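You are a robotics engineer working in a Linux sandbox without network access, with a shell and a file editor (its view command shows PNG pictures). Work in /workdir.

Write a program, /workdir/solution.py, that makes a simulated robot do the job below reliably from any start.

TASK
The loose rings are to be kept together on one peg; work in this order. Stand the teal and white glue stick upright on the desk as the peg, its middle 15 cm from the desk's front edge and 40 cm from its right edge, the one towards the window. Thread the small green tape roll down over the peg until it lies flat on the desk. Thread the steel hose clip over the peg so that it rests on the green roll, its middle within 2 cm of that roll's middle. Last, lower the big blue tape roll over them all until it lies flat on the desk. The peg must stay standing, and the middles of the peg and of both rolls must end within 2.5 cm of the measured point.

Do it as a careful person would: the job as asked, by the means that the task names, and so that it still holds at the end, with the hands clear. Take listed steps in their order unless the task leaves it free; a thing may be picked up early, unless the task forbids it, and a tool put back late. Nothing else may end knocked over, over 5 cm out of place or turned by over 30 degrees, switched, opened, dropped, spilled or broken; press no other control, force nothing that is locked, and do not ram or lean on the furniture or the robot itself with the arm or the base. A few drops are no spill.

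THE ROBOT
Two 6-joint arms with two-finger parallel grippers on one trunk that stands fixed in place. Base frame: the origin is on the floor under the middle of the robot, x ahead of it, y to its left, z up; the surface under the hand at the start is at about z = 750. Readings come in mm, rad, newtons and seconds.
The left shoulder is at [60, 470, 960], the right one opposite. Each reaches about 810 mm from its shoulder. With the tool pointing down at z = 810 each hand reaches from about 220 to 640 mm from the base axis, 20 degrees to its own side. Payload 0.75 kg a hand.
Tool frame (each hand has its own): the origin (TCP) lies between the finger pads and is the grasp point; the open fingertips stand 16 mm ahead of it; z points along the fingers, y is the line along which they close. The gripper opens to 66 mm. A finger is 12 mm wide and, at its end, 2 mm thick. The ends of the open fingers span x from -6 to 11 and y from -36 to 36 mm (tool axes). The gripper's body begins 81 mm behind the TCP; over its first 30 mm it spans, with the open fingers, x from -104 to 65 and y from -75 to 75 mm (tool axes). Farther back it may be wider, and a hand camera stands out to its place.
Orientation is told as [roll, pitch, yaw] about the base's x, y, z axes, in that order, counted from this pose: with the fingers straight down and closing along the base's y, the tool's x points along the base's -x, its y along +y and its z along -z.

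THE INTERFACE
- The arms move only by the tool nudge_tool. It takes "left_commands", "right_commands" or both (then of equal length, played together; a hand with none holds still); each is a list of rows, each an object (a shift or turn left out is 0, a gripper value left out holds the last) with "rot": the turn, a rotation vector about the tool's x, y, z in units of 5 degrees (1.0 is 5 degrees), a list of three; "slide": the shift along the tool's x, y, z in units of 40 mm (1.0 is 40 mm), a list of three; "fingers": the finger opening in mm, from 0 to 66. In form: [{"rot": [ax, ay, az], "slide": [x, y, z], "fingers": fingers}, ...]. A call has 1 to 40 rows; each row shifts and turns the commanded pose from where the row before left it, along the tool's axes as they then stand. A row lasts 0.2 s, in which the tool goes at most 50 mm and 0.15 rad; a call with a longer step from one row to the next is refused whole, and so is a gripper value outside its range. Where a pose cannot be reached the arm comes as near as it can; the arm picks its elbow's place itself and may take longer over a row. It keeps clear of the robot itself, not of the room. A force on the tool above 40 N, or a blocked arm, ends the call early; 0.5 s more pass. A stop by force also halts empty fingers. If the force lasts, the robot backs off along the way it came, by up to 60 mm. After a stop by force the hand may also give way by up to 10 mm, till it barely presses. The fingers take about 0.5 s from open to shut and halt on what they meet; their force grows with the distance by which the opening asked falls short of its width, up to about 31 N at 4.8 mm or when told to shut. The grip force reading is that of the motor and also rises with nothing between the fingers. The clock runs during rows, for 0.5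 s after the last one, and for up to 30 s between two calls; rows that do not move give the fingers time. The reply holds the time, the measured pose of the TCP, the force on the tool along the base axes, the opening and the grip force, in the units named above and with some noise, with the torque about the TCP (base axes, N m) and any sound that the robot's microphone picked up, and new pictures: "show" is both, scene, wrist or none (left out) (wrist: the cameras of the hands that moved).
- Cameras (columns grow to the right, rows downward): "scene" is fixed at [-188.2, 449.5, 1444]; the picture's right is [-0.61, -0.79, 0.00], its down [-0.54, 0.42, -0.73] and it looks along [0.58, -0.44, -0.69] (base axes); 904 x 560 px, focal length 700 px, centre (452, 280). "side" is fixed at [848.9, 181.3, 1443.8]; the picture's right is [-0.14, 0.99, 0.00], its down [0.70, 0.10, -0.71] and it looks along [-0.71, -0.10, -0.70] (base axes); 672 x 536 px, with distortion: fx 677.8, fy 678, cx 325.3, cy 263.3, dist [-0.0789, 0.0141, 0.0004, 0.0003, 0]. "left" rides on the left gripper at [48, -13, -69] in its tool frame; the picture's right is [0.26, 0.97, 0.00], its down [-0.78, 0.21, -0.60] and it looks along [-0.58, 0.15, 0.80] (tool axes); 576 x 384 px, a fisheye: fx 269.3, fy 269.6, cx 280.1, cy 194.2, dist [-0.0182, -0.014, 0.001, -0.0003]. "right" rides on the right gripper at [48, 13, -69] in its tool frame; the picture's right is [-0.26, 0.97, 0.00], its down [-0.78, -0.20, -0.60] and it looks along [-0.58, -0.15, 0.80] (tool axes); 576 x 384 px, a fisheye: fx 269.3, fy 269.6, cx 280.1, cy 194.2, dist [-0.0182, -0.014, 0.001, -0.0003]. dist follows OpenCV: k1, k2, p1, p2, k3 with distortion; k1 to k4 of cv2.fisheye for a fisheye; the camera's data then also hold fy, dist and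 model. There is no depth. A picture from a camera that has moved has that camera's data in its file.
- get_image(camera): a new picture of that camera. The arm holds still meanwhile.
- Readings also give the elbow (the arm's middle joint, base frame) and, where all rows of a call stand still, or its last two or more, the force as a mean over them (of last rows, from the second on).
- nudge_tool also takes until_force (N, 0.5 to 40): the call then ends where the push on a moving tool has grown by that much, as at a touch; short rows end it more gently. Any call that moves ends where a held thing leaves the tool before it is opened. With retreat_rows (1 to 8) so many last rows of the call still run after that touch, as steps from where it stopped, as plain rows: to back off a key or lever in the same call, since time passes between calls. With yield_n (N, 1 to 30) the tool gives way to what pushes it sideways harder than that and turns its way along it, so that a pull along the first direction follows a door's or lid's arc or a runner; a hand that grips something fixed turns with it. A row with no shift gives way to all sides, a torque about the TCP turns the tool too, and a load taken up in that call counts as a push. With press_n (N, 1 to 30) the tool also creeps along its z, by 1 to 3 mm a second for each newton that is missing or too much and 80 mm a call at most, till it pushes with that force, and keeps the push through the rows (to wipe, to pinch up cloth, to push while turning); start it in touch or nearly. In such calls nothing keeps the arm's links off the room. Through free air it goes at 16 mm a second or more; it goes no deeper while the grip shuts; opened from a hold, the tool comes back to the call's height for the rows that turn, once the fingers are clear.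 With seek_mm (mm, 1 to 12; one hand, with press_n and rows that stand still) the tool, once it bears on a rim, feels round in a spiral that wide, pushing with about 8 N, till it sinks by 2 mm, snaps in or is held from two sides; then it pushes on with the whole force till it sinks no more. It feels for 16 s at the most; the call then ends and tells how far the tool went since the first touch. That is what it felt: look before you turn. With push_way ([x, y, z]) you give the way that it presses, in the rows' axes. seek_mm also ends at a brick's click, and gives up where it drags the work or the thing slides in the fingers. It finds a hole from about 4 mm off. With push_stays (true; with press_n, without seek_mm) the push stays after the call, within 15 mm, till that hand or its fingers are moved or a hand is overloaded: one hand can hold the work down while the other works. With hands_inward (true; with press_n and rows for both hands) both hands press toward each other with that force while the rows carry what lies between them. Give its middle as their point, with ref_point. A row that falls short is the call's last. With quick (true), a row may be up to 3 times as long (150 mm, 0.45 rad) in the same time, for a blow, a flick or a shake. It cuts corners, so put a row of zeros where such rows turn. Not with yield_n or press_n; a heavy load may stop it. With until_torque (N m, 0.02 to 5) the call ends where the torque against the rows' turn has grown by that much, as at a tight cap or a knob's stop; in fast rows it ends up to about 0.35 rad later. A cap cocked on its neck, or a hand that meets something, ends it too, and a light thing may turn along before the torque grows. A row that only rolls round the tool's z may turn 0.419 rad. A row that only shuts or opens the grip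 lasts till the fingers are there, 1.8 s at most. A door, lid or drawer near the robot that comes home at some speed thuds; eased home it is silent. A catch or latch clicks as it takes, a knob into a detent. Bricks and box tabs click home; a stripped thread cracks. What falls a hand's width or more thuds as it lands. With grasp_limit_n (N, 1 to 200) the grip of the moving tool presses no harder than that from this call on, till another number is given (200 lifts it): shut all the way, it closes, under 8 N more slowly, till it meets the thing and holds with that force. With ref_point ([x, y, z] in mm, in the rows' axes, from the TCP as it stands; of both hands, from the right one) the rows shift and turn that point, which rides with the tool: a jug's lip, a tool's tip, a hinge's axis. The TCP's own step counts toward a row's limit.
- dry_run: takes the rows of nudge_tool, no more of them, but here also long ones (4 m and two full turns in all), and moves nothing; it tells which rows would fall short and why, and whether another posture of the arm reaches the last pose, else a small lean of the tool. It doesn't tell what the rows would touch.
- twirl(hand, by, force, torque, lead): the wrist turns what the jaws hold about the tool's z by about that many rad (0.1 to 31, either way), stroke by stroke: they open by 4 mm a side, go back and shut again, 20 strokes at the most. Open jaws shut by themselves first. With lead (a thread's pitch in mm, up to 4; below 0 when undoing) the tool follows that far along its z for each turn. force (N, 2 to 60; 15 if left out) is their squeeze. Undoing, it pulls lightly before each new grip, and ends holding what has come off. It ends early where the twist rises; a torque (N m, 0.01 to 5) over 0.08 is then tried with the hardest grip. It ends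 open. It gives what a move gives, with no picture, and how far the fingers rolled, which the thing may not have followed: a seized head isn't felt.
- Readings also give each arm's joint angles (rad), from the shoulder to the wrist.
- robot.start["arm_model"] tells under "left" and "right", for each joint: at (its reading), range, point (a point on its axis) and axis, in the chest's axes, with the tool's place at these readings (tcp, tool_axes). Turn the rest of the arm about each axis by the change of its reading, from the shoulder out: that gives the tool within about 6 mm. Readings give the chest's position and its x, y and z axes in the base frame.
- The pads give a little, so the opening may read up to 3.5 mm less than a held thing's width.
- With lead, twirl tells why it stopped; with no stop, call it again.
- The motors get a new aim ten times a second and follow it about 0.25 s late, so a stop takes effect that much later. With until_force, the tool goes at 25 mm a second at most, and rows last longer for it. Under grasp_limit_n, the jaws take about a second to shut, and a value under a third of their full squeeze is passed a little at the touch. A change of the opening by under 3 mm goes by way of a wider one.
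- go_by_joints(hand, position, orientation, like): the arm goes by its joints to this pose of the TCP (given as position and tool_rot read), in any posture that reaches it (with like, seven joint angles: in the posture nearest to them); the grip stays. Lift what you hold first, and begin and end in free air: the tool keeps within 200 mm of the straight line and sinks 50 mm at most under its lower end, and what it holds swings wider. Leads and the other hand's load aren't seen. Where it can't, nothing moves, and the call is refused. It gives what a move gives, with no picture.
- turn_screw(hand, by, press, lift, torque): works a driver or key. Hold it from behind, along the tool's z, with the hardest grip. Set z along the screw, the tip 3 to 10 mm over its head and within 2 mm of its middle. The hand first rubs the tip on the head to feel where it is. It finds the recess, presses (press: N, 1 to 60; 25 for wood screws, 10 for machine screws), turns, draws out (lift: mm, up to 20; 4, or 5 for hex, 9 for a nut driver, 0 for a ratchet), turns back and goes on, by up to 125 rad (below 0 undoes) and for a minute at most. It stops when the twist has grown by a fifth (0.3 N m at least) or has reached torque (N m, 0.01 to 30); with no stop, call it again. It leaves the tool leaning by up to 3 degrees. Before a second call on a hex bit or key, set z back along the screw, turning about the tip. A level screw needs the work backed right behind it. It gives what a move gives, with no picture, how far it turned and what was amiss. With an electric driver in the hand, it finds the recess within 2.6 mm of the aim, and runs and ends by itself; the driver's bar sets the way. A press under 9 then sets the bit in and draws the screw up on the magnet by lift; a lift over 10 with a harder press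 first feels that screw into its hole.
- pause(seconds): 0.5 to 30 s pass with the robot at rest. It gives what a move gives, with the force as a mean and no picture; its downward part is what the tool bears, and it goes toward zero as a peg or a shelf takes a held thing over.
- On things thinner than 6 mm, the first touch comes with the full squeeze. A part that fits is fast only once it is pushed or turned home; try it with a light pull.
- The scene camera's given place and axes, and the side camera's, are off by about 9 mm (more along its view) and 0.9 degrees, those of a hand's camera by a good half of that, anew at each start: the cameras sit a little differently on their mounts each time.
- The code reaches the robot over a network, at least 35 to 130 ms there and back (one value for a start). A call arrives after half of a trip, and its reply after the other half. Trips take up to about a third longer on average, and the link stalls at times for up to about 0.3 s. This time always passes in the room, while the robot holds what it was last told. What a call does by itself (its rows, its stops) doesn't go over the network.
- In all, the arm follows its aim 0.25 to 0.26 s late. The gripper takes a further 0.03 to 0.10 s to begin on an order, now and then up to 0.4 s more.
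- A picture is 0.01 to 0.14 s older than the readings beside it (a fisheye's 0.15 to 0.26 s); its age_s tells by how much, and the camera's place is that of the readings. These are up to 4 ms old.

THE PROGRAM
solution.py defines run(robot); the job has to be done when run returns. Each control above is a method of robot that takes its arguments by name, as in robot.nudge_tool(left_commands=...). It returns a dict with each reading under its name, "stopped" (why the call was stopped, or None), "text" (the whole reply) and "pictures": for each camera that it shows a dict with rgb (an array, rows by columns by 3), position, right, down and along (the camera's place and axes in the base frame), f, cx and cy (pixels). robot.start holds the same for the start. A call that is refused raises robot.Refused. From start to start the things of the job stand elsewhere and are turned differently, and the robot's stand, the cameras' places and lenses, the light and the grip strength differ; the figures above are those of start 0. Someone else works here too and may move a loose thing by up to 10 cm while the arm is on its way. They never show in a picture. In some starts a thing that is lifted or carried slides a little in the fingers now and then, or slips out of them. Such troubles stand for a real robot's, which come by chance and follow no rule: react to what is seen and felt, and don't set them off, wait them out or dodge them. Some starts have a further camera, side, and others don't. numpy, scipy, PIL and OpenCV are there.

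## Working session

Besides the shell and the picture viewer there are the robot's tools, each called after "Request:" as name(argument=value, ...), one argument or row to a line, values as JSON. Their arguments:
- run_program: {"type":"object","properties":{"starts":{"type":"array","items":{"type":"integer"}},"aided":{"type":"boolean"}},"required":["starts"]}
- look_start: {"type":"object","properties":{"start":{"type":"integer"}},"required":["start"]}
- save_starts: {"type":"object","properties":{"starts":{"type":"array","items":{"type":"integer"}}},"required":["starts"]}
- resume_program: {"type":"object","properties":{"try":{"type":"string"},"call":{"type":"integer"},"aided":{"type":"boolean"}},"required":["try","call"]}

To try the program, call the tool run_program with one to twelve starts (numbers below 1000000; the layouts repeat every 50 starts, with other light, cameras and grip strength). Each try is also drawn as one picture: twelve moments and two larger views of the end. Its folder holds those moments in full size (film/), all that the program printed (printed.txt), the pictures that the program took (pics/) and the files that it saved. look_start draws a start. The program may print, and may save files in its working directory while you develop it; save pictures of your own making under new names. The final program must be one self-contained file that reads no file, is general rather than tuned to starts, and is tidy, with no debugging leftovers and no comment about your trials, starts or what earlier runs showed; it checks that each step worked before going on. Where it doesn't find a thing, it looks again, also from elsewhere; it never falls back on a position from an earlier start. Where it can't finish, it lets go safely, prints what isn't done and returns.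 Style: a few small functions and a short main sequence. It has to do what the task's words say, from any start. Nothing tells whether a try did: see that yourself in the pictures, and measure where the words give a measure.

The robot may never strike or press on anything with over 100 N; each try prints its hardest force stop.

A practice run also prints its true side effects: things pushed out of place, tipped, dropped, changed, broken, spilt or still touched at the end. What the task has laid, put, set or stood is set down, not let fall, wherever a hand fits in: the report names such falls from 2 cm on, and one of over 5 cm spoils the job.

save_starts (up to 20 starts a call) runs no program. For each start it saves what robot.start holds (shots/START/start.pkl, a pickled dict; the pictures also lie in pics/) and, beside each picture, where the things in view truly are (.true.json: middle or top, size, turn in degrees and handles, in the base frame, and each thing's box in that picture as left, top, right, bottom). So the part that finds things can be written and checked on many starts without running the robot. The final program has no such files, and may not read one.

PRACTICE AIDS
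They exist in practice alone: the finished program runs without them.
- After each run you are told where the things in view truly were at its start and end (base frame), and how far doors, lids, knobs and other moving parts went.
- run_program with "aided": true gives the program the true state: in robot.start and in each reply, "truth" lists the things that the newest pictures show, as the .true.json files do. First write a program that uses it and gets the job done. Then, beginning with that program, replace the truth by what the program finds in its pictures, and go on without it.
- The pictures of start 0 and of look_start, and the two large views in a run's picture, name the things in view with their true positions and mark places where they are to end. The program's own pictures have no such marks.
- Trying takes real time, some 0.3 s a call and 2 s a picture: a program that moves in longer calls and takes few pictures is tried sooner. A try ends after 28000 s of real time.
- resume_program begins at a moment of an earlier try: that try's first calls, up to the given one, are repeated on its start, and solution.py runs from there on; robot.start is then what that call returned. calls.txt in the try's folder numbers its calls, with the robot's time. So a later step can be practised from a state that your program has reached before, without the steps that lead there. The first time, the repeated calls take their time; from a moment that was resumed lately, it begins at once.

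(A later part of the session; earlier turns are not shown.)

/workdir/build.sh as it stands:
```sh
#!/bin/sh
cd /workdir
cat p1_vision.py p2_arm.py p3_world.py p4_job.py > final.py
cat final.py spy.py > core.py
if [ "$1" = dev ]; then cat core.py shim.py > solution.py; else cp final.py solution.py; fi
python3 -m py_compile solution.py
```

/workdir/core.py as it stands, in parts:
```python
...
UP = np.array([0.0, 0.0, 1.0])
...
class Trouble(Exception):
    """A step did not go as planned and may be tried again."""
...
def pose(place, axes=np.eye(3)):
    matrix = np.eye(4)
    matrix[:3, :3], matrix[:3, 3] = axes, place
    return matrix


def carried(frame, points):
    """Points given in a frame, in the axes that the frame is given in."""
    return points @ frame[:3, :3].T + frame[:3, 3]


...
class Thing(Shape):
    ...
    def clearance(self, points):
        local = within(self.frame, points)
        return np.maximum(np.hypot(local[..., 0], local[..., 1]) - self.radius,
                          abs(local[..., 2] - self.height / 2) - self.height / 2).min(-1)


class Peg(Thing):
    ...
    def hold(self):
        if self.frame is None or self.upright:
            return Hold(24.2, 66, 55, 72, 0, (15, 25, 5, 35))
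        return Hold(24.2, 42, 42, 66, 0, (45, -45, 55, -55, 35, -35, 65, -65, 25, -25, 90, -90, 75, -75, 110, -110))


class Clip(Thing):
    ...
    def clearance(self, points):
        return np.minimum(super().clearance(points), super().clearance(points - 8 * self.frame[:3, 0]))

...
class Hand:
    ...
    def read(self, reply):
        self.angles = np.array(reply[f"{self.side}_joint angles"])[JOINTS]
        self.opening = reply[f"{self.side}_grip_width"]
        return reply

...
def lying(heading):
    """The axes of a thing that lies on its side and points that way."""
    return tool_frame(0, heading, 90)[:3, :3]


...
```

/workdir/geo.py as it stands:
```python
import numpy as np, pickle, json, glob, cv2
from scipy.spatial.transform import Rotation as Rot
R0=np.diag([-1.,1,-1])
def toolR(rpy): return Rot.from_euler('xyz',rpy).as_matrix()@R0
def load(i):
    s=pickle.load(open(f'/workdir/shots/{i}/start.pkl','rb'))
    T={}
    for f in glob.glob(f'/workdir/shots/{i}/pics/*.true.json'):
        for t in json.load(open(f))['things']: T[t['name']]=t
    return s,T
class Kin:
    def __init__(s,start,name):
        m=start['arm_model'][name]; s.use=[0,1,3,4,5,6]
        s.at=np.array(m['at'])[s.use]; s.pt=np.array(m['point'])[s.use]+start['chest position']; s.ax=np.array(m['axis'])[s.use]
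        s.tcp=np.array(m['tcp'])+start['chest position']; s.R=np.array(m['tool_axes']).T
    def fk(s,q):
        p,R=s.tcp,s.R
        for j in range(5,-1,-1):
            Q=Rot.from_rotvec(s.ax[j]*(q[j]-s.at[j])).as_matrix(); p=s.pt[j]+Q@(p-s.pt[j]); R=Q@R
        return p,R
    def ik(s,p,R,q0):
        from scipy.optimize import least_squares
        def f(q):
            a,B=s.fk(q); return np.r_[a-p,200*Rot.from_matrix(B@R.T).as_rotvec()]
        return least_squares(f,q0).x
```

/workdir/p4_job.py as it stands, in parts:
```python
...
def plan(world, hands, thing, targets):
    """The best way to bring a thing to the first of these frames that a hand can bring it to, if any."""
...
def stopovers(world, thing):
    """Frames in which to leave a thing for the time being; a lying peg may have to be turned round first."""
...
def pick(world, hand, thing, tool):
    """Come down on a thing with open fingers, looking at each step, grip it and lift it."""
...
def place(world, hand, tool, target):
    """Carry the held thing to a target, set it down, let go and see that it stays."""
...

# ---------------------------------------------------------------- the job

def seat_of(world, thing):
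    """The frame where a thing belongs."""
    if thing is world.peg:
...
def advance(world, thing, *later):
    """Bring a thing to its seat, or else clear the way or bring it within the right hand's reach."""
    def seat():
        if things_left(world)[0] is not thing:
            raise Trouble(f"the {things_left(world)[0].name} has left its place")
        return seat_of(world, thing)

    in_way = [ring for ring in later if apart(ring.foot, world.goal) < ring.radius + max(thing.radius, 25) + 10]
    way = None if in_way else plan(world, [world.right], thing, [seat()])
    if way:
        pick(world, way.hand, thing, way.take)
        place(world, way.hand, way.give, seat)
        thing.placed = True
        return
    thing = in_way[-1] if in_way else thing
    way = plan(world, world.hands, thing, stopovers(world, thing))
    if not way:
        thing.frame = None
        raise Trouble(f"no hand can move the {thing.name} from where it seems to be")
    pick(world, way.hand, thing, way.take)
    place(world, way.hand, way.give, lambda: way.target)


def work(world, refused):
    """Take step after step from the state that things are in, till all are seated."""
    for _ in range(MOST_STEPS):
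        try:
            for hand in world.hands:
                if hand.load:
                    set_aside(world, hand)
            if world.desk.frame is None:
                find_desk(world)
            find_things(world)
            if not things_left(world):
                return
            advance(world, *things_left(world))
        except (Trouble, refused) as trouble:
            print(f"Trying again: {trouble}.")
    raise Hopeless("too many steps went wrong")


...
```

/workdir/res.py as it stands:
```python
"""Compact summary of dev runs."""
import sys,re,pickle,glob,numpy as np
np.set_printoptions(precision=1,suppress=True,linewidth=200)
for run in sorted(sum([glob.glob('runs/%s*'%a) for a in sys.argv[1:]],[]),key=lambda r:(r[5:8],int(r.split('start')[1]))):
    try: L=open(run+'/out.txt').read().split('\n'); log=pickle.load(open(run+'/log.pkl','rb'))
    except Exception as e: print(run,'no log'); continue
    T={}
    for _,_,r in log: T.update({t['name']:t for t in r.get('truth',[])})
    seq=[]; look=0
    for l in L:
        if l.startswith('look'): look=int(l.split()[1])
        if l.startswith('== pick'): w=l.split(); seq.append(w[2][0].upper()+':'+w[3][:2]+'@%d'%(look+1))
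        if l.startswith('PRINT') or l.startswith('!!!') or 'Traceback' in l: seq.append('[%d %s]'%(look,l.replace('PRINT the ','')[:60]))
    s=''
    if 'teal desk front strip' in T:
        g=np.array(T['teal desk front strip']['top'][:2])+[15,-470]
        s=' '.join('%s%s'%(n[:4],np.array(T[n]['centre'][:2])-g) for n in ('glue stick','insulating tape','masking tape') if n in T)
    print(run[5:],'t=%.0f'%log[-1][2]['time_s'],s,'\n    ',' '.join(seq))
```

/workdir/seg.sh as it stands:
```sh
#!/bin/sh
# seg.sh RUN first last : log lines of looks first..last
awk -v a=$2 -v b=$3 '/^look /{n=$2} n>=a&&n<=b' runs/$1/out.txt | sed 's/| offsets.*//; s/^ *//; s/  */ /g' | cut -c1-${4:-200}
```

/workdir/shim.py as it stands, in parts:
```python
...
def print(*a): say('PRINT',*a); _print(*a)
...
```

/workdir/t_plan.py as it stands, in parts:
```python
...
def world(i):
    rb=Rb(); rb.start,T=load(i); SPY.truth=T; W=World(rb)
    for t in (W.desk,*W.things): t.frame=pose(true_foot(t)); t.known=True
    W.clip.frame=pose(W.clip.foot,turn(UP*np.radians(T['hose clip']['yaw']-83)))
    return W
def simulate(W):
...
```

```bash
cd /workdir; python3 res.py 014 016 021 026 027 028 | cut -c1-330; cat slips.py | head -30
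```

```text
014_start5 t=388 glue[2. 3.] insu[0. 6.] mask[3. 5.] 
     L:gl@9 R:gl@24 R:gr@39 R:ho@56 L:bl@72 R:bl@89
014_start6 t=469 glue[1. 5.] insu[5. 6.] mask[2. 7.] 
     R:gl@6 R:gr@21 [23 green tape roll lies otherwise than planned] L:gr@24 R:gr@41 R:ho@58 [58 hose clip lies otherwise than planned] R:ho@59 L:bl@75 R:bl@92
014_start7 t=436 glue[87. 66.] insu[-101.  241.] mask[-23. 382.] 
     L:gl@7 [7 glue stick is not where it was] R:gl@9 [9 glue stick is not where it was] R:gl@11 [11 glue stick is not where it was] R:gl@14 [14 glue stick is not where it was] R:gl@17 [17 glue stick is not where it was] R:gl@25 [25 glue stick is not where it was] R:gl@27 [27 glue stick is not where it was] R:gl@30 [30 glue stic
014_start8 t=371 glue[4. 3.] insu[5. 4.] mask[6. 5.] 
     R:gl@6 R:gr@21 R:ho@38 [40 hose clip is not where it was] R:ho@42 L:bl@58 R:bl@75
014_start9 t=345 glue[2. 6.] insu[4. 7.] mask[3. 9.] 
     R:gl@6 R:gr@21 R:ho@38 [40 hose clip lies otherwise than planned] R:ho@41 [41 hose clip lies otherwise than planned] R:ho@42 L:bl@58 R:bl@75
014_start10 t=330 glue[1. 5.] insu[4. 5.] mask[5. 8.] 
     R:gl@7 R:gr@22 R:ho@39 L:bl@55 R:bl@72
014_start11 t=390 glue[3. 1.] insu[5. 0.] mask[4. 4.] 
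     R:gl@9 R:gr@24 R:ho@41 L:bl@57 [59 blue tape roll lies otherwise than planned] L:bl@60 R:bl@77 [82 !!! stopped stopped in row 12 (right hand): the held thing l] [82 blue tape roll slipped out of the fingers] R:bl@85
014_start12 t=352 glue[3. 4.] insu[4. 4.] mask[4. 5.] 
     R:gl@6 R:gr@21 R:ho@38 [38 hose clip is not where it was] R:ho@41 L:bl@57 R:bl@74
014_start13 t=374 glue[2. 3.] insu[0. 4.] mask[3. 2.] 
     L:gl@7 R:gl@22 R:gr@37 R:ho@54 R:bl@70 [76 !!! stopped stopped in row 9 (right hand): the held thing le] [76 blue tape roll slipped out of the fingers] R:bl@81
014_start14 t=364 glue[4. 6.] insu[1. 7.] mask[3. 5.] 
     R:gl@7 R:gr@22 R:ho@39 L:bl@56 R:bl@73 [75 blue tape roll lies otherwise than planned] R:bl@76
016_start15 t=351 glue[5. 6.] insu[6. 3.] mask[5. 9.] 
     R:gl@6 R:gr@21 R:ho@38 L:bl@55 R:bl@72 [75 PRINT Trying again: the blue tape roll lies otherwise than p] R:bl@76 [92 PRINT The peg stands with all three rings on it.]
016_start16 t=349 glue[4. 4.] insu[6. 3.] mask[7. 8.] 
     L:gl@7 R:gl@29 R:gr@44 R:ho@61 R:bl@77 [93 PRINT The peg stands with all three rings on it.]
016_start17 t=346 glue[3. 2.] insu[ 4. -2.] mask[4. 2.] 
     R:gl@6 R:gr@21 [24 PRINT Trying again: the green tape roll lies otherwise than ] R:gr@25 R:ho@42 L:bl@58 R:bl@75 [91 PRINT The peg stands with all three rings on it.]
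016_start18 t=359 glue[4. 2.] insu[5. 1.] mask[5. 3.] 
     R:gl@6 R:gr@21 R:ho@38 [38 PRINT Trying again: the hose clip lies otherwise than planne] R:ho@39 L:bl@55 R:bl@72 [88 PRINT The peg stands with all three rings on it.]
016_start19 t=431 glue[3. 2.] insu[4. 2.] mask[4. 4.] 
     L:gl@8 R:gl@23 R:gr@38 R:ho@55 L:bl@71 R:bl@88 [94 !!! stopped stopped in row 9 (right hand): the held thing le] [94 PRINT Trying again: the blue tape roll slipped out of the fi] R:bl@98 [114 PRINT The peg stands with all three rings on it.]
016_start20 t=387 glue[3. 3.] insu[5. 3.] mask[4. 5.] 
     R:gl@7 R:gr@22 [28 !!! stopped stopped in row 12 (right hand): the held thing l] [28 PRINT Trying again: the green tape roll slipped out of the f] R:gr@31 R:ho@48 L:bl@64 R:bl@81 [97 PRINT The peg stands with all three rings on it.]
016_start21 t=261 glue[4. 4.] insu[5. 5.] mask[6. 6.] 
     R:gl@7 R:gr@22 R:ho@39 R:bl@55 [71 PRINT The peg stands with all three rings on it.]
016_start22 t=441 glue[6. 1.] insu[ 7. -2.] mask[7. 1.] 
     R:gl@6 R:gr@21 [24 PRINT Trying again: the green tape roll lies otherwise than ] L:gr@25 R:gr@42 R:ho@59 L:bl@75 [80 PRINT Trying again: the blue tape roll is not where it was.] L:bl@82 R:bl@99 [115 PRINT The peg stands with all three rings on it.]
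016_start23 t=404 glue[4. 3.] insu[6. 3.] mask[6. 6.] 
     L:gl@6 R:gl@21 R:gr@36 R:ho@53 L:bl@69 [75 !!! stopped stopped in row 13 (left hand): the held thing le] [75 PRINT Trying again: the blue tape roll slipped out of the fi] L:bl@77 R:bl@94 [110 PRINT The peg stands with all three rings on it.]
016_start24 t=391 glue[2. 2.] insu[3. 3.] mask[5. 4.] 
     L:gl@6 R:gl@21 R:gr@36 R:ho@53 L:bl@69 R:bl@86 [102 PRINT The peg stands with all three rings on it.]
021_start26 t=421 glue[4. 6.] insu[5. 7.] mask[6. 9.] 
     R:gl@6 L:gr@21 R:gr@38 R:ho@55 [55 PRINT Trying again: the hose clip lies otherwise than planne] R:ho@56 L:bl@72 R:bl@89 [105 PRINT The peg stands with all three rings on it.]
021_start27 t=444 glue[3. 2.] insu[7. 0.] mask[6. 4.] 
     L:gl@7 R:gl@22 R:gr@37 R:ho@54 [57 PRINT Trying again: the hose clip lies otherwise than planne] R:ho@58 [58 PRINT Trying again: the hose clip lies otherwise than planne] R:ho@59 L:bl@75 R:bl@92 [108 PRINT The peg stands with all three rings on it.]
021_start28 t=367 glue[1. 1.] insu[3. 3.] mask[4. 7.] 
     R:gl@6 R:gr@21 R:ho@38 L:bl@54 R:bl@71 [87 PRINT The peg stands with all three rings on it.]
021_start29 t=470 glue[3. 2.] insu[2. 5.] mask[4. 3.] 
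     L:gl@6 R:gl@21 L:gr@36 R:gr@53 R:ho@70 [70 PRINT Trying again: the hose clip lies otherwise than planne] R:ho@71 L:bl@87 R:bl@104 [120 PRINT The peg stands with all three rings on it.]
021_start30 t=486 glue[3. 4.] insu[3. 4.] mask[2. 2.] 
     L:gl@8 R:gl@23 L:gr@38 R:gr@55 [58 PRINT Trying again: the green tape roll lies otherwise than ] R:gr@59 R:ho@76 L:bl@92 R:bl@109 [125 PRINT The peg stands with all three rings on it.]
021_start31 t=288 glue[5. 4.] insu[4. 3.] mask[8. 4.] 
     R:gl@6 R:gr@21 R:ho@38 R:bl@54 [70 PRINT The peg stands with all three rings on it.]
021_start32 t=452 glue[5. 4.] insu[4. 5.] mask[ 49. 308.] 
     L:gl@6 R:gl@21 R:gr@36 R:ho@53 [56 PRINT Trying again: the hose clip lies otherwise than planne] R:ho@57 [57 PRINT Trying again: the hose clip lies otherwise than planne] R:ho@58 [62 PRINT Trying again: the hose clip lies otherwise than planne] R:ho@63 [63 PRINT Trying again: the hose clip lies otherwise than planne] R:ho@6
021_start33 t=37 glue[ 87. 203.] insu[-22.  80.] mask[-14. 349.] 
     [8 PRINT Giving up: the desk's corner was not found.] [8 PRINT Not in place: glue stick, green tape roll, hose clip, ]
021_start34 t=347 glue[3. 6.] insu[5. 2.] mask[4. 6.] 
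     R:gl@6 R:gr@21 R:ho@38 L:bl@54 R:bl@71 [87 PRINT The peg stands with all three rings on it.]
021_start35 t=354 glue[3. 6.] insu[ 5. 11.] mask[3. 7.] 
     R:gl@6 R:gr@21 R:ho@38 L:bl@54 R:bl@71 [87 PRINT The peg stands with all three rings on it.]
026_start36 t=343 glue[2. 1.] insu[4. 2.] mask[4. 4.] 
     R:gl@6 R:gr@21 R:ho@38 [41 PRINT Trying again: the hose clip lies otherwise than planne] R:ho@42 L:bl@58 R:bl@75 [91 PRINT The peg stands with all three rings on it.]
026_start37 t=384 glue[3. 2.] insu[3. 5.] mask[5. 4.] 
     L:gl@6 R:gl@21 R:gr@36 R:ho@53 L:bl@69 R:bl@86 [102 PRINT The peg stands with all three rings on it.]
026_start38 t=459 glue[2. 1.] insu[ 3. -1.] mask[1. 2.] 
     L:gl@6 R:gl@21 R:gr@36 [39 PRINT Trying again: the green tape roll is not where it was.] R:gr@48 R:ho@65 L:bl@81 R:bl@98 [114 PRINT The peg stands with all three rings on it.]
026_start39 t=372 glue[2. 1.] insu[ 4. -1.] mask[ 1. -1.] 
     L:gl@6 R:gl@21 R:gr@36 R:ho@53 L:bl@69 R:bl@86 [102 PRINT The peg stands with all three rings on it.]
026_start50 t=386 glue[1. 4.] insu[4. 4.] mask[4. 7.] 
     L:gl@6 R:gl@21 R:gr@36 R:ho@53 [53 PRINT Trying again: the hose clip lies otherwise than planne] R:ho@54 L:bl@70 R:bl@87 [103 PRINT The peg stands with all three rings on it.]
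026_start67 t=380 glue[3. 3.] insu[3. 3.] mask[1. 6.] 
     R:gl@6 R:gr@21 R:ho@38 L:bl@54 [56 PRINT Trying again: the blue tape roll lies otherwise than p] L:bl@57 R:bl@74 [90 PRINT The peg stands with all three rings on it.]
026_start71 t=258 glue[3. 1.] insu[5. 5.] mask[3. 1.] 
     R:gl@6 R:gr@21 R:ho@38 R:bl@54 [70 PRINT The peg stands with all three rings on it.]
026_start75 t=392 glue[3. 1.] insu[4. 4.] mask[6. 3.] 
     L:gl@6 R:gl@21 R:gr@36 R:ho@53 L:bl@69 R:bl@86 [102 PRINT The peg stands with all three rings on it.]
026_start79 t=465 glue[2. 2.] insu[5. 2.] mask[2. 4.] 
     L:gl@6 R:gl@21 L:gr@36 R:gr@53 R:ho@70 L:bl@86 R:bl@103 [119 PRINT The peg stands with all three rings on it.]
026_start83 t=403 glue[3. 2.] insu[ 4. -1.] mask[4. 3.] 
     L:gl@6 R:gl@21 R:gr@36 R:ho@53 L:bl@69 R:bl@86 [102 PRINT The peg stands with all three rings on it.]
027_start9 t=550 glue[2. 5.] insu[4. 6.] mask[7. 7.] 
     R:gl@6 [12 PRINT Trying again: the glue stick slipped out of the finger] R:gl@21 R:gr@36 R:ho@53 [59 !!! stopped stopped in row 10 (right hand): the held thing l] [59 PRINT Trying again: the hose clip slipped out of the fingers] R:ho@61 L:bl@77 R:bl@94 [100 PRINT Trying again: the blue tape roll slipped out of the fi] [100 
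027_start26 t=522 glue[ 1. -1.] insu[ 3. -4.] mask[2. 0.] 
     R:gl@6 [12 PRINT Trying again: the glue stick slipped out of the finger] L:gl@16 R:gl@31 L:gr@46 R:gr@63 R:ho@80 L:bl@96 R:bl@113 [129 PRINT The peg stands with all three rings on it.]
027_start30 t=255 glue[  8. 127.] insu[-91. 154.] mask[-90. 313.] 
     L:gl@6 [12 PRINT Trying again: the glue stick slipped out of the finger] L:gl@16 [19 PRINT Trying again: the glue stick is not where it was.] R:gl@25 [31 !!! stopped stopped in row 14 (right hand): the held thing l] [31 PRINT Trying again: the glue stick slipped out of the finger] [37 PRINT Giving up: no hand can move the g
027_start37 t=504 glue[3. 0.] insu[4. 2.] mask[7. 3.] 
     L:gl@6 [12 PRINT Trying again: the glue stick slipped out of the finger] L:gl@16 R:gl@32 R:gr@47 R:ho@64 L:bl@80 R:bl@97 [113 PRINT The peg stands with all three rings on it.]
028_start30 t=1054 glue[-64. -54.] insu[-91. 154.] mask[-90. 313.] 
     L:gl@6 [12 PRINT Trying again: the glue stick slipped out of the finger] R:gl@15 [15 PRINT Trying again: the glue stick lies otherwise than plann] R:gl@16 [22 !!! stopped stopped in row 14 (right hand): the held thing l] [22 PRINT Trying again: the glue stick slipped out of the finger] [28 PRINT Trying again: no hand can mo
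"""What the truth shows round each loss of a held thing."""
import sys,pickle,glob,numpy as np
np.set_printoptions(precision=1,suppress=True,linewidth=200)
N={'insulating tape','masking tape','hose clip','glue stick'}
for run in sorted(sum([glob.glob('runs/%s*'%a) for a in sys.argv[1:]],[])):
    try: log=pickle.load(open(run+'/log.pkl','rb'))
    except Exception: continue
    shut={'left':None,'right':None}; T={}
    for i,(name,k,r) in enumerate(log):
        old=dict(T); T.update({t['name']:t for t in r.get('truth',[])})
        for s in shut:
            rows=k.get(s+'_commands')
            if rows and 'fingers' in rows[0]: shut[s]=(i,r['time_s'],r[s+'_position']) if rows[0]['fingers']==0 else None
            elif shut[s] and r[s+'_grip_width']<8:
                print(run,s,'call',i,'dt %.1f'%(r['time_s']-shut[s][1]),'rows',len(rows),'from',shut[s][2],'prev',log[i-1][2][s+'_position'],'at',r[s+'_position'],'| stopped',r['stopped'],[l for l in r['text'].split('\n') if l.split(':')[0] not in r])
                for n in N:
                    if n in T and n in old and np.abs(np.subtract(T[n]['centre'],old[n]['centre'])).max()>3: print('    ',n,old[n]['centre'],'->',T[n]['centre'])
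                shut[s]=None
```

```bash
cd /workdir; python3 slips.py 014 016 027 028 | cut -c1-400; ./seg.sh 028_start30 19 24 240
```

```text
runs/014_start11 right call 210 dt 4.0 rows 14 from [284.1, 82.3, 783.3] prev [284.0, 82.4, 783.3] at [283.6, 84.9, 875.2] | stopped stopped in row 12 (right hand): the held thing left the tool; the commanded pose is now the measured one []
     masking tape [326.0, 50.0, 762.0] -> [316.0, 52.0, 762.0]
runs/014_start13 right call 201 dt 8.7 rows 16 from [344.5, 121.8, 781.9] prev [342.8, 119.5, 899.7] at [376.8, -4.0, 914.1] | stopped stopped in row 9 (right hand): the held thing left the tool; the commanded pose is now the measured one []
     masking tape [309.0, 161.0, 880.0] -> [405.0, 51.0, 762.0]
runs/016_start19 right call 251 dt 3.1 rows 13 from [342.2, 80.8, 782.5] prev [342.2, 80.8, 782.5] at [342.5, 81.1, 842.6] | stopped stopped in row 9 (right hand): the held thing left the tool; the commanded pose is now the measured one []
runs/016_start20 right call 70 dt 3.9 rows 14 from [291.3, 81.4, 769.3] prev [291.3, 81.5, 769.3] at [290.1, 81.2, 857.3] | stopped stopped in row 12 (right hand): the held thing left the tool; the commanded pose is now the measured one []
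     insulating tape [289.0, 88.0, 760.0] -> [280.0, 89.0, 759.0]
runs/016_start23 left call 180 dt 3.9 rows 14 from [404.8, 188.4, 781.0] prev [404.8, 188.4, 781.0] at [407.8, 186.8, 879.9] | stopped stopped in row 13 (left hand): the held thing left the tool; the commanded pose is now the measured one []
     masking tape [358.0, 191.0, 763.0] -> [379.0, 182.0, 762.0]
runs/027_start26 right call 34 dt 1.6 rows 5 from [407.7, 11.8, 871.8] prev [407.7, 11.8, 871.8] at [407.6, 11.5, 902.3] | stopped None []
runs/027_start30 left call 32 dt 1.6 rows 5 from [413.2, 55.3, 867.8] prev [413.2, 55.3, 867.8] at [412.4, 56.1, 898.5] | stopped None []
runs/027_start30 right call 80 dt 4.6 rows 14 from [410.0, 27.9, 769.5] prev [410.0, 28.0, 769.5] at [408.7, 30.3, 884.6] | stopped stopped in row 14 (right hand): the held thing left the tool; the commanded pose is now the measured one []
     glue stick [385.0, 38.0, 762.0] -> [454.0, 97.0, 763.0]
runs/027_start37 left call 34 dt 1.6 rows 5 from [411.2, 81.0, 871.6] prev [411.2, 81.0, 871.6] at [411.0, 81.3, 899.5] | stopped None []
runs/027_start9 right call 33 dt 1.3 rows 4 from [417.9, -113.5, 874.7] prev [417.9, -113.5, 874.7] at [417.8, -114.3, 903.6] | stopped None []
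runs/027_start9 right call 153 dt 3.6 rows 14 from [319.5, -237.6, 773.4] prev [319.5, -237.5, 773.4] at [319.4, -235.7, 856.4] | stopped stopped in row 10 (right hand): the held thing left the tool; the commanded pose is now the measured one []
     hose clip [312.0, -240.0, 756.0] -> [364.0, -244.0, 756.0]
runs/027_start9 right call 268 dt 4.5 rows 14 from [330.8, 51.4, 782.9] prev [330.9, 51.5, 783.0] at [328.7, 50.0, 902.1] | stopped None []
     masking tape [358.0, 20.0, 763.0] -> [329.0, 77.0, 790.0]
runs/028_start30 left call 32 dt 1.6 rows 5 from [410.4, 46.1, 874.0] prev [410.4, 46.1, 874.0] at [408.5, 47.5, 903.3] | stopped None []
runs/028_start30 right call 57 dt 4.6 rows 14 from [378.0, -10.2, 769.4] prev [378.0, -10.2, 769.4] at [377.1, -10.0, 893.8] | stopped stopped in row 14 (right hand): the held thing left the tool; the commanded pose is now the measured one []
     glue stick [383.0, 15.0, 762.0] -> [386.0, -74.0, 763.0]
look 19 right [376.4 1.3 813.3] ['glue ']
fit desk vis 0.12 match 1.00 shift [-0.2 0. 0. ] [0. 0. 0.1]
fit glue s vis 1.00 match 0.87 shift [ 0.7 -0.4 -1. ] [-0.2 0.1 0.3]
seen glue err[ 5.4 -1.8 -0.5] 
glide right [376.4 0.5 795.1] yaw 55 lean 25 err [0.7 0.8 0.7] t=104
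look 20 right [377.2 1.3 795.8] ['glue ']
fit desk vis 0.11 match 1.00 shift [-0.2 0. 0. ] [0. 0. 0.1]
fit glue s vis 1.00 match 0.88 shift [0.8 0.8 0.4] [-0. 0. 0.]
seen glue err[ 5.6 -1.6 -0.5] 
glide right [376.6 0.7 773. ] yaw 55 lean 25 err [ 0.9 -0.7 -0. ] t=106
look 21 right [377.6 0. 773. ] ['glue ']
fit glue s vis 1.00 match 0.80 shift [ 0.4 0. -1.1] [-0.2 0.1 0.1]
seen glue err[ 5.8 -1.6 -0.5] 
fingers 0 -> 23.3
look 22 right [376.9 0.2 772.5] []
fit glue s vis 0.45 match 0.91 shift [-0.1 0.4 -1.1] [-0.9 0.7 -0.4]
fit glue s vis 0.46 match 0.71 shift [ 2.4 4.5 -0.3] [-1.4 1. -0.4]
fit desk vis 0.23 match 0.45 shift [-0.3 0. 0. ] [0. 0. 0.1]
seen 
!!! stopped stopped in row 14 (right hand): the held thing left the tool; the commanded pose is now the measured one
PRINT Trying again: the glue stick slipped out of the fingers.
glide right [ 300. -380. 980.] yaw 20 lean 0 err [-1.1 -0.6 -0.7] t=117
glide left [418.1 162.6 900.6] yaw -40 lean 0 err [ -1.1 2. -11. ] t=120
look 23 left [417.1 164.6 889.6] ['glue ']
fit desk vis 0.37 match 1.00 shift [ 1.1 0.3 -0.2] [0.1 0. 0.2]
fit green vis 1.00 match 0.89 shift [-0.8 0.5 0.4] [0. 0.1 0. ]
fit blue t vis 0.40 match 0.98 shift [0.1 0.3 1.4] [ 0. -0.1 0. ]
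best glue s 0.50 [576.5 47.1 750. ] 25007 0.1s
fit glue s vis 1.00 match 0.36 shift [ 3.3 0.2 -1.1] [ 0.1 0.2 -3.7]
seen desk err[10.8 2.2 0. ]; green err[ 5.6 -0.8 -0. ]; blue err[ 4.6 -0.7 -0. ] 
glide left [418.1 163.2 900. ] yaw -40 lean -1 err [-2. -1.2 -0.2] t=127
glide left [497.3 402.8 900.9] yaw 60 lean 0 err [-0.5 -0.2 0.4] t=132
look 24 left [496.8 402.6 901.2] ['glue ']
fit desk vis 0.16 match 1.00 shift [ 0.2 -0. -0. ] [ 0. -0. 0.]
best glue s 0.26 [572.2 496.1 750. ] 19640 0.1s
fit glue s vis 0.95 match 0.39 shift [ 6.6 -4.5 -0.5] [-0. 0. 2.2]
seen desk err[10.8 2.2 0. ] 
glide left [418. 242.5 900.7] yaw -0 lean 0 err [ 2.5 1.9 -0.2] t=140
```

```bash
cd /workdir; cat t_lying.py; cat replay.py; ./seg.sh 028_start30 25 31 240
```

```text
from t_plan import *
def lie(i):
    rng=np.random.default_rng(i); W=world(i%40); p0=W.peg.foot.copy()
    while True:
        mid=p0+(W.goal-p0)*rng.uniform(0,1)**2+np.r_[rng.normal(0,45,2),12.5]; h=rng.uniform(-180,180); f=pose(mid,lying(h)); f[:3,3]-=f[:3,2]*48.5
        ax=carried(f,np.linspace(0,97)[:,None]*UP); d=within(W.desk.frame,ax)[:,0]
        if d.max()<262 and d.min()>10 and all(o.clearance(ax)>13 for o in W.others(W.peg)): break
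    W.peg.frame=f
    s=simulate(W)
    return '%d mid %s head %.0f: %s'%(i,(mid-W.desk.foot)[:2].round(),np.degrees(np.arctan2(f[1,2],f[0,2])),s.split('gree:')[0]+(' ..FAIL' if 'FAIL' in s or 'LOOP' in s else '')+s[-4:])
if __name__=='__main__':
    with Pool(2) as p:
        for r in p.imap(lie,range(30)): print(r,flush=True)
"""Replay the looks of dev runs through the present vision code; writes tmp/rp_RUN.txt and gives statistics."""
import sys,re,glob,pickle,os
os.environ['OMP_NUM_THREADS']='1'
from core import *
import core
from multiprocessing import Pool
cv2.setNumThreads(1)
class Rb:
    def nudge_tool(s,**k): return s.reply
def events(run):
    log=pickle.load(open(run+'/log.pkl','rb')); L=open(run+'/out.txt').read().split('\n')
    files=sorted(f for f in glob.glob(run+'/pics/*.png') if not f.split('/')[-1].startswith('000'))
    return log,L,files
def replay(run,upto=None):
    log,L,files=events(run); SPY.lines=[]; SPY.images=[]; SPY.n=0; SPY.truth={}
    rb=Rb(); rb.start=note(log[0][2]); W=World(rb); H={h.side:h for h in W.hands}; N={t.name[:5]:t for t in (W.desk,*W.things)}
    at=0; n=0; stats=[]; thing=hand=None; final=False
    def forward(test):
        nonlocal at
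        while True:
            at+=1; name,k,r=log[at]; note(r)
            if test(k): return k,r
    for l in L:
        w=l.split()
        if l.startswith('== pick'): hand,thing=H[w[2]],N[' '.join(w[3:])[:5]]
        if l.startswith('== place'): final=apart(np.array(re.findall(r'-?[\d.]+',l)[:3],float),W.goal)<60 
        if l.startswith('look'):
            k,r=forward(lambda k:'show' in k); h=H[w[2]]; r=dict(r); r['pictures']={h.side:dict(r['pictures'][h.side],rgb=cv2.imread(files[n])[...,::-1])}; n+=1; rb.reply=r
            wanted=[N[x] for x in re.findall(r"'(.*?)'",l)]
            if upto==n: return W,h,wanted
            before={t:t.frame is not None for t in W.things}; seen=W.look(h,*wanted)
            for t in seen:
                c=true_foot(t)
                if c is not None: stats.append(('err',t.name,n,t.foot-c))
            for t in wanted:
                if t not in seen and before.get(t): stats.append(('miss',t.name,n,0))
            for t in W.things:
                if before[t] and t.frame is None: stats.append(('gone',t.name,n,0))
            if h.load and true_foot(h.load) is not None: stats.append(('held',h.load.name,n,h.load.foot-true_foot(h.load)))
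        if w[:1]==['fingers']:
            k,r=forward(lambda k:any('fingers' in v[0] for v in k.values() if isinstance(v,list))); h=H[list(k)[0].split('_')[0]]
            if w[1]=='0' and thing.frame is not None:
                h.read(log[at-1][2]); g=np.linalg.solve(h.frame,thing.frame); g[1,3]=np.sign(g[1,3])*thing.hold.radius; h.load,h.grip,thing.placed=thing,g,False
            elif h.load:
                t=h.load; z=DESK_Z+W.green.height*(t is W.clip and final); f=level(h,h.frame,pose([*t.foot[:2],z]))@h.grip; W.put(t,f,2); h.load=None; t.placed=final
        if 'slipped out' in l: hand.load=None; thing.frame=None
    open('tmp/rp_%s.txt'%run[5:],'w').write('\n'.join(SPY.lines)); pickle.dump(SPY.images,open('tmp/rp_%s.pkl'%run[5:],'wb'))
    return run,stats,[(l.split()[1],float(l.split('vis')[1].split()[0]),float(l.split('match')[1].split()[0])) for l in SPY.lines if l.startswith('    fit')]
if __name__=='__main__':
    runs=sorted(sum([glob.glob('runs/%s*'%a) for a in sys.argv[1:]],[])); S=[]; F=[]
    with Pool(2) as p:
        for run,stats,fits in p.imap(replay,runs):
            S+=stats; F+=fits
            print(run[5:],' '.join('%s:%s@%d'%(k,t[:4],n) for k,t,n,e in stats if k in('miss','gone') or np.linalg.norm(e)>13)[:200],flush=True)
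    for kind in ('err','held'):
        for t in ['desk',*TRUE]:
            E=np.array([e for k,name,n,e in S if k==kind and name==t])
            if len(E): print(kind,t[:5],len(E),'mean',np.median(E,0),'sd',np.median(abs(E-np.median(E,0)),0)*1.5)
    for t in ('desk','glue','green','hose','blue'):
        M=np.array([m for name,v,m in F if name==t and v>.3]); print(t,len(M),'match hist',np.histogram(M,[0,.15,.3,.45,.6,.75,.9,1.01])[0])
look 25 left [420.4 244.4 900.5] ['glue ']
fit desk vis 0.17 match 1.00 shift [ 1.2 -0. 0. ] [0. 0. 0.2]
fit green vis 0.50 match 0.98 shift [-0.9 -0.4 -0. ] [ 0. 0. -0.1]
fit blue t vis 0.60 match 0.87 shift [ 0.1 -0.6 -0.2] [0.1 0. 0. ]
best glue s 0.43 [576.2 196.6 750. ] 25232 0.1s
fit glue s vis 1.00 match 0.59 shift [-2.4 3.1 1.5] [-0.1 -0.1 6.5]
seen desk err[10.8 2.1 0. ]; green err[ 5.7 -0.8 -0. ]; blue err[ 4.7 -1. -0. ] 
glide left [378.4 122.3 900.6] yaw 60 lean 0 err [-2.1 -0.2 -0.9] t=149
look 26 left [376.4 122.1 899.7] ['glue ']
fit desk vis 0.19 match 1.00 shift [-3.4 0.1 0. ] [ 0. 0. -0.3]
fit green vis 1.00 match 0.97 shift [ 0.8 -1.9 1.3] [-0.2 -0.2 -0.1]
fit blue t vis 0.65 match 1.00 shift [-0.5 -0.3 -0.3] [0.2 0.1 0. ]
fit glue s vis 0.76 match 0.68 shift [ 7.7 -1.9 -0.9] [ 0.1 0. -6.1]
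seen desk err[10.8 2.3 0. ]; green err[ 5.4 -0.8 -0. ]; blue err[ 3.9 -0.9 -0. ] 
glide left [456. 482.9 901. ] yaw 40 lean 0 err [ 0.9 -2.6 -0.2] t=158
look 27 left [456.9 480.3 900.8] ['glue ']
best glue s 0.27 [574. 529.2 750. ] 23156 0.1s
fit glue s vis 0.76 match 0.46 shift [ 2.2 -4.8 0.1] [ 0. -0. -4.9]
seen 
glide left [300. 380. 980.] yaw -20 lean 0 err [0.6 3.3 3.4] t=166
glide right [338.5 2.3 900.5] yaw -0 lean 0 err [-4.1 0.4 -8.8] t=171
fingers 66 -> 65.8
look 28 right [334.7 4.2 890.8] ['glue ']
fit desk vis 0.71 match 1.00 shift [ 1.3 0.5 -0.6] [ 0.1 -0.2 0.1]
fit green vis 0.83 match 0.99 shift [-1.4 2.1 4. ] [ 0.2 -0. 0.1]
fit hose c vis 0.54 match 0.96 shift [-0.7 -1.8 1.4] [-0. 0.1 -0. ]
best glue s 0.37 [558. -5.3 750. ] 23740 0.1s
fit glue s vis 0.97 match 0.92 shift [-0.5 0.9 1.5] [-0. 0. 1.]
seen desk err[10.8 2.4 0. ]; green err[ 5.2 -0.8 -0. ]; hose err[5.2 1.6 0. ]; glue err[ 4.3 0.6 -0.5] 
PRINT Trying again: no hand can move the glue stick from where it seems to be.
glide right [335. 2.4 900. ] yaw -0 lean 0 err [ 0.5 0. -1.4] t=185
glide right [ 459.3 -157. 900.4] yaw 40 lean 0 err [-1.9 1.8 0.4] t=188
look 29 right [ 457.3 -155.1 900.8] ['glue ']
fit desk vis 0.18 match 1.00 shift [-0.6 0.1 0.1] [0. 0. 0.1]
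fit hose c vis 0.54 match 0.89 shift [-0.8 -3.2 -2.2] [-0.2 0.1 0.2]
best glue s 0.49 [570.3 -42.2 750. ] 26528 0.1s
fit glue s vis 0.85 match 0.97 shift [1.1 1.6 1.2] [-0. 0.1 0.9]
seen desk err[9.2 2. 0. ]; hose err[ 4.3 1. -0. ]; glue err[ 3.4 1.4 -0.5] 
PRINT Trying again: no hand can move the glue stick from where it seems to be.
glide right [ 378.3 -197.9 900.2] yaw 20 lean 0 err [ 0.9 -0.7 2.6] t=197
look 30 right [ 379.3 -198.6 902.8] ['glue ']
fit desk vis 0.87 match 0.97 shift [-2.7 0.7 -0.7] [ 0. -0.1 -0.2]
fit hose c vis 1.00 match 0.92 shift [ 0.6 -0.8 1.7] [ 0.1 -0.1 -0.1]
best glue s 0.37 [ 371.6 -106.9 750. ] 26595 0.1s
fit glue s vis 1.00 match 0.45 shift [3.7 6.7 0.3] [ 0. -0. 0.7]
seen desk err[9.1 2.9 0. ]; hose err[ 4.5 1. -0.1] 
glide right [ 418.3 -236.9 900.3] yaw -20 lean 0 err [-1.2 0.4 -1.7] t=207
look 31 right [ 417.1 -236.5 898.6] ['glue ']
fit desk vis 0.66 match 1.00 shift [-0.2 0.4 -0.1] [ 0. -0.1 -0.1]
best glue s 0.13 [ 352. -339.9 750. ] 24124 0.1s
fit glue s vis 0.31 match 0.38 shift [ 8.6 -5.6 -0. ] [-0. 0. 7.]
seen desk err[9.2 3. 0. ] 
glide right [ 338.5 -277. 900.2] yaw 80 lean 0 err [ 1.5 -0.8 2.8] t=220
```

```bash
cd /workdir; cat t_plan.py; cat > tmp/blk.py <<'E'
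import sys; sys.path.insert(0,'.')
from t_plan import *
import pickle
log=pickle.load(open('runs/028_start30/log.pkl','rb'))
T={}
for _,_,r in log: T.update({t['name']:t for t in r.get('truth',[])})
for n in ('glue stick','hose clip','insulating tape','masking tape'): print(T[n])
E
python3 tmp/blk.py
```

```text
import sys
from core import *
import core
from geo import load
import time
from multiprocessing import Pool
class Rb: pass
def yl(T): return '%.0f/%.0f'%(np.degrees(np.arctan2(-T[0,1],T[1,1])),np.degrees(np.arcsin(-T[2,0])))
def world(i):
    rb=Rb(); rb.start,T=load(i); SPY.truth=T; W=World(rb)
    for t in (W.desk,*W.things): t.frame=pose(true_foot(t)); t.known=True
    W.clip.frame=pose(W.clip.foot,turn(UP*np.radians(T['hose clip']['yaw']-83)))
    return W
def simulate(W):
    out=[];t0=time.time()
    def pick(w,h,t,tool): h.load=t; t.placed=False; h.grip=np.linalg.solve(tool,t.frame); out.append('%s:%s %s'%(t.name[:4],h.side[0],yl(tool)))
    def place(w,h,tool,seat):
        f=seat(); h.load.frame=tool@h.grip
        assert np.linalg.norm(h.load.foot-f[:3,3])<1e-3 and h.load.frame[:3,2]@f[:3,2]>.999
        out.append('> %s %s;'%(yl(tool),'' if apart(f[:3,3],w.goal)<3 else (f[:2,3]-w.desk.foot[:2]).round())); h.load=None
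    core.pick,core.place=pick,place
    try:
        for k in range(12):
            if not things_left(W): break
            advance(W,*things_left(W))
        else: out.append('LOOP')
    except (Trouble,Hopeless) as e: out.append('FAIL '+str(e))
    return ' '.join(out)+' %.0fs'%(time.time()-t0)
def one(i):
    try: W=world(i)
    except Exception: return '%d no truth'%i
    return '%d %s'%(i,simulate(W))
if __name__=='__main__':
    with Pool(2) as p:
        for r in p.imap(one,range(40)): print(r,flush=True)
{'name': 'glue stick', 'centre': [386.0, -74.0, 763.0], 'size': [25.0, 24.0, 97.0], 'yaw': 115.0, 'tilt': 90, 'foot_top_z': [745.0, 780.0]}
{'name': 'hose clip', 'centre': [367.0, -118.0, 756.0], 'size': [42.0, 49.0, 12.0], 'yaw': 145.0, 'tilt': 0, 'foot_top_z': [750.0, 762.0]}
{'name': 'insulating tape', 'centre': [359.0, 134.0, 759.0], 'size': [62.0, 62.0, 19.0], 'yaw': -175.0, 'tilt': 0, 'foot_top_z': [750.0, 769.0]}
{'name': 'masking tape', 'centre': [360.0, 293.0, 762.0], 'size': [112.0, 112.0, 25.0], 'yaw': -118.0, 'tilt': 0, 'foot_top_z': [750.0, 775.0]}
```

```bash
cd /workdir; cp p4_job.py old/p4_028.py; python3 - <<'E'
s=open('p4_job.py').read()
old=s[s.index('    thing = in_way[-1] if in_way else thing\n'):s.index('def work(world, refused):')]
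new='''    pinch = carried(thing.frame, UP[None] * thing.hold.height)
    neighbours = [ring for ring in later if ring.clearance(pinch) < thing.radius + 35]
    shift_one(world, in_way[-1:] or [thing, *neighbours])


'''
s=s.replace(old,new)
s=s.replace('''

# ---------------------------------------------------------------- the job
''','''

def shift_one(world, things):
    """Bring the first of these things that a hand can move to a free spot."""
    for thing in things:
        way = plan(world, world.hands, thing, stopovers(world, thing))
        if way:
            pick(world, way.hand, thing, way.take)
            return place(world, way.hand, way.give, lambda: way.target)
    things[0].frame = None
    raise Trouble(f"no hand can move the {things[0].name} from where it seems to be")


# ---------------------------------------------------------------- the job
''')
open('p4_job.py','w').write(s)
E
./build.sh dev; cat > tmp/blk.py <<'E'
import sys; sys.path.insert(0,'.')
from t_plan import *
for h in (115,-65,25,205):
    W=world(30); f=pose([386,-74,762.5],lying(h)); f[:3,3]-=f[:3,2]*48.5; W.peg.frame=f
    print(h,W.clip.foot,simulate(W),flush=True)
E
python3 tmp/blk.py; timeout 500 python3 t_lying.py
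```

```text
115 [ 364.1 -118.2  750. ] glue:r 115/-34 > -10/55 ; gree:l -50/10 > -60/10 [ 50. 460.]; gree:r 50/20 > 50/20 ; hose:r 56/15 > 50/15 ; blue:l -90/20 > -70/20 [ 76. 490.]; blue:r 80/25 > 60/25 ; 4s
-65 [ 364.1 -118.2  750. ] hose:r 36/15 > 60/15 [ 56. 460.]; glue:r -65/-44 > -10/45 ; gree:l -100/20 > -50/20 [ 50. 355.]; gree:r 80/20 > 50/20 ; hose:r 60/15 > 50/15 ; blue:l -90/20 > -70/20 [ 76. 490.]; blue:r 80/25 > 80/25 ; 6s
25 [ 364.1 -118.2  750. ] glue:r 25/0 > 150/0 [150. 436.]; glue:l -30/25 > 40/-65 [ 62. 430.]; glue:r 60/25 > 50/25 ; gree:l -50/10 > -60/10 [ 50. 460.]; gree:r 50/20 > 50/20 ; hose:r 56/15 > 50/15 ; blue:l -90/20 > -70/20 [ 76. 490.]; blue:r 80/25 > 60/25 ; 8s
205 [ 364.1 -118.2  750. ] hose:r 96/15 > 60/15 [ 56. 460.]; glue:r 25/25 > 160/-65 ; gree:l -100/20 > -50/20 [ 50. 355.]; gree:r 80/20 > 50/20 ; hose:r 60/15 > 50/15 ; blue:l -90/20 > -70/20 [ 76. 490.]; blue:r 80/25 > 50/25 ; 6s
0 mid [180. 546.] head -174: glue:r 6/44 > 150/-45 ; ; 3s
1 mid [211. 477.] head 162: glue:r -18/45 > 130/-45 ; ; 2s
2 mid [191. 551.] head -147: glue:r 33/35 > 150/-55 ; ; 3s
3 mid [ 96. 498.] head 30: glue:l 30/-34 > -130/55 [ 92. 475.]; glue:r 60/15 > 50/15 ; ; 6s
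4 mid [152. 481.] head -151: glue:r 29/34 > 160/-55 ; ; 3s
5 mid [196. 571.] head -164: glue:l 16/35 > 40/-55 [ 78. 445.]; glue:r 60/15 > 50/15 ; ; 5s
6 mid [146. 447.] head -61: glue:r 119/34 > 150/-55 ; ; 3s
7 mid [216. 428.] head -99: glue:r 81/25 > 150/-65 ; ; 4s
8 mid [141. 417.] head 104: glue:r 104/-34 > -30/55 ; ; 4s
9 mid [178. 333.] head 100: glue:r 100/-34 > -30/55 ; ; 4s
10 mid [122. 373.] head -126: glue:r 54/0 > 100/0 [ 69. 478.]; glue:r 100/34 > 150/-55 ; ; 7s
11 mid [176. 475.] head -133: glue:r 47/25 > 150/-65 ; ; 3s
12 mid [153. 456.] head -139: glue:r 41/25 > 150/-65 ; ; 3s
13 mid [ 33. 496.] head -86: glue:r 94/34 > 150/-55 ; ; 1s
14 mid [129. 367.] head 130: glue:r 130/-44 > -20/45 ; ; 4s
15 mid [184. 449.] head -56: glue:r 124/25 > 150/-65 ; ; 4s
16 mid [226. 609.] head -55: FAIL no hand can move the glue stick from where it seems to be 2s ..FAILe 2s
17 mid [177. 404.] head -47: glue:r 133/25 > 170/-65 [138. 505.]; glue:r 60/25 > 30/25 ; ; 5s
18 mid [174. 506.] head -150: glue:r 30/34 > 150/-55 ; ; 3s
19 mid [111. 546.] head 14: glue:l 14/-15 > -140/75 [ 62. 475.]; glue:r 60/25 > 50/25 ; ; 5s
20 mid [171. 466.] head 175: glue:r -5/45 > 150/-45 ; ; 4s
21 mid [153. 411.] head -140: glue:r 40/0 > -0/-0 [216. 520.]; glue:r 0/34 > 130/-55 ; ; 4s
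22 mid [144. 427.] head 55: glue:l 55/-34 > -130/55 [108. 475.]; glue:r 60/15 > 50/15 ; ; 4s
23 mid [172. 502.] head -139: glue:r 41/25 > -70/-65 ; ; 3s
24 mid [196. 580.] head 87: glue:l -93/34 > -160/-55 [ 92. 475.]; glue:r 60/15 > 50/15 ; ; 5s
25 mid [187. 562.] head -48: glue:l -48/20 > -80/20 [144. 523.]; glue:r 100/45 > 170/-45 ; ; 6s
26 mid [ 32. 548.] head 77: glue:l -103/34 > 40/-55 [ 92. 475.]; glue:r 60/15 > 50/15 ; ; 5s
27 mid [231. 577.] head -64: FAIL no hand can move the glue stick from where it seems to be 1s ..FAILe 1s
28 mid [165. 416.] head -168: glue:r 12/34 > 160/-55 ; ; 3s
29 mid [190. 571.] head -85: glue:l -85/-25 > -140/65 [ 78. 445.]; glue:r 60/15 > 50/15 ; ; 4s
```

```bash
cd /workdir; ./build.sh dev; python3 mkfault.py 30:p
```

```text
(no output)
```

Request:
run_program(
  starts=[30],
  aided=true,
)

```text
start 30: the program ran to its end; ended at 568 s after 329 calls; force stops 0; side effects: none; picture: runs/029_start30/film.png
truly, at the start (base frame, mm): glue stick middle [500.0, 159.0, 798.0], turned 90.0 degrees; teal desk front strip top [435.0, 450.0, 750.0], turned -90.0 degrees; insulating tape middle [359.0, 134.0, 759.0], turned -175.0 degrees; hose clip middle [366.0, -115.0, 756.0], turned 149.0 degrees; masking tape middle [360.0, 293.0, 762.0], turned -118.0 degrees; rear belt selector middle [596.0, 362.0, 802.0], turned to 0.0 degrees (shut -45.0, open 45.0); speed dial middle [596.0, 296.0, 802.0], turned to 90.0 degrees (shut 0.0, open 180.0); front belt selector middle [596.0, 428.0, 802.0], turned to 0.0 degrees (shut -45.0, open 45.0); mode dial middle [596.0, 231.0, 802.0], turned to 0.0 degrees (shut 0.0, open 60.0); jog button middle [659.0, 315.0, 794.0], slid to -0.0 (shut 0.0, open 3.0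); emergency stop button middle [658.0, 229.0, 819.0], slid to 0.0 (shut 0.0, open 6.0); reset button middle [659.0, 280.0, 794.0], slid to -0.0 (shut 0.0, open 3.0); blue-spot cap middle [611.0, 133.0, 821.0], turned -90.0 degrees; power switch middle [659.0, 440.0, 796.0], turned to 11.0 degrees (shut -11.0, open 11.0); blue-topped cylinder middle [611.0, 133.0, 789.0], turned -90.0 degrees; speed table note middle [619.0, 529.0, 751.0]
truly, at the end (base frame, mm): glue stick middle [452.0, -15.0, 798.0], turned -148.0 degrees; teal desk front strip top [435.0, 450.0, 750.0], turned -90.0 degrees; insulating tape middle [456.0, -15.0, 759.0], turned 125.0 degrees; hose clip middle [456.0, -10.0, 775.0], turned 156.0 degrees; masking tape middle [451.0, -14.0, 762.0], turned -100.0 degrees; front belt selector middle [596.0, 428.0, 802.0], turned to 0.0 degrees (shut -45.0, open 45.0); mode dial middle [596.0, 231.0, 802.0], turned to 0.0 degrees (shut 0.0, open 60.0); reset button middle [659.0, 280.0, 794.0], slid to -0.0 (shut 0.0, open 3.0); speed table note middle [619.0, 529.0, 751.0]; emergency stop button middle [658.0, 229.0, 819.0], slid to 0.0 (shut 0.0, open 6.0); blue-spot cap middle [611.0, 133.0, 821.0], turned -90.0 degrees
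truly, parts that move: rear belt selector turns from -45 (shut) to 45 (open) degrees: 0 at the start, 0 to 0 on the way, 0 at the end; speed dial turns from 0 (shut) to 180 (open) degrees: 90 at the start, 90 to 90 on the way, 90 at the end; front belt selector turns from -45 (shut) to 45 (open) degrees: 0 at the start, 0 to 0 on the way, 0 at the end; mode dial turns from 0 (shut) to 60 (open) degrees: 0 at the start, 0 to 0 on the way, 0 at the end; jog button slides from 0 (shut) to 3 (open) mm: -0 at the start, -0 to -0 on the way, -0 at the end; emergency stop button slides from 0 (shut) to 6 (open) mm: 0 at the start, 0 to 0 on the way, 0 at the end; reset button slides from 0 (shut) to 3 (open) mm: -0 at the start, -0 to -0 on the way, -0 at the end; power switch turns from -11 (shut) to 11 (open) degrees: 11 at the start, 11 to 11 on the way, 11 at the end
Trying again: the glue stick slipped out of the fingers.
Trying again: the glue stick is not where it was.
The peg stands with all three rings on it.
```

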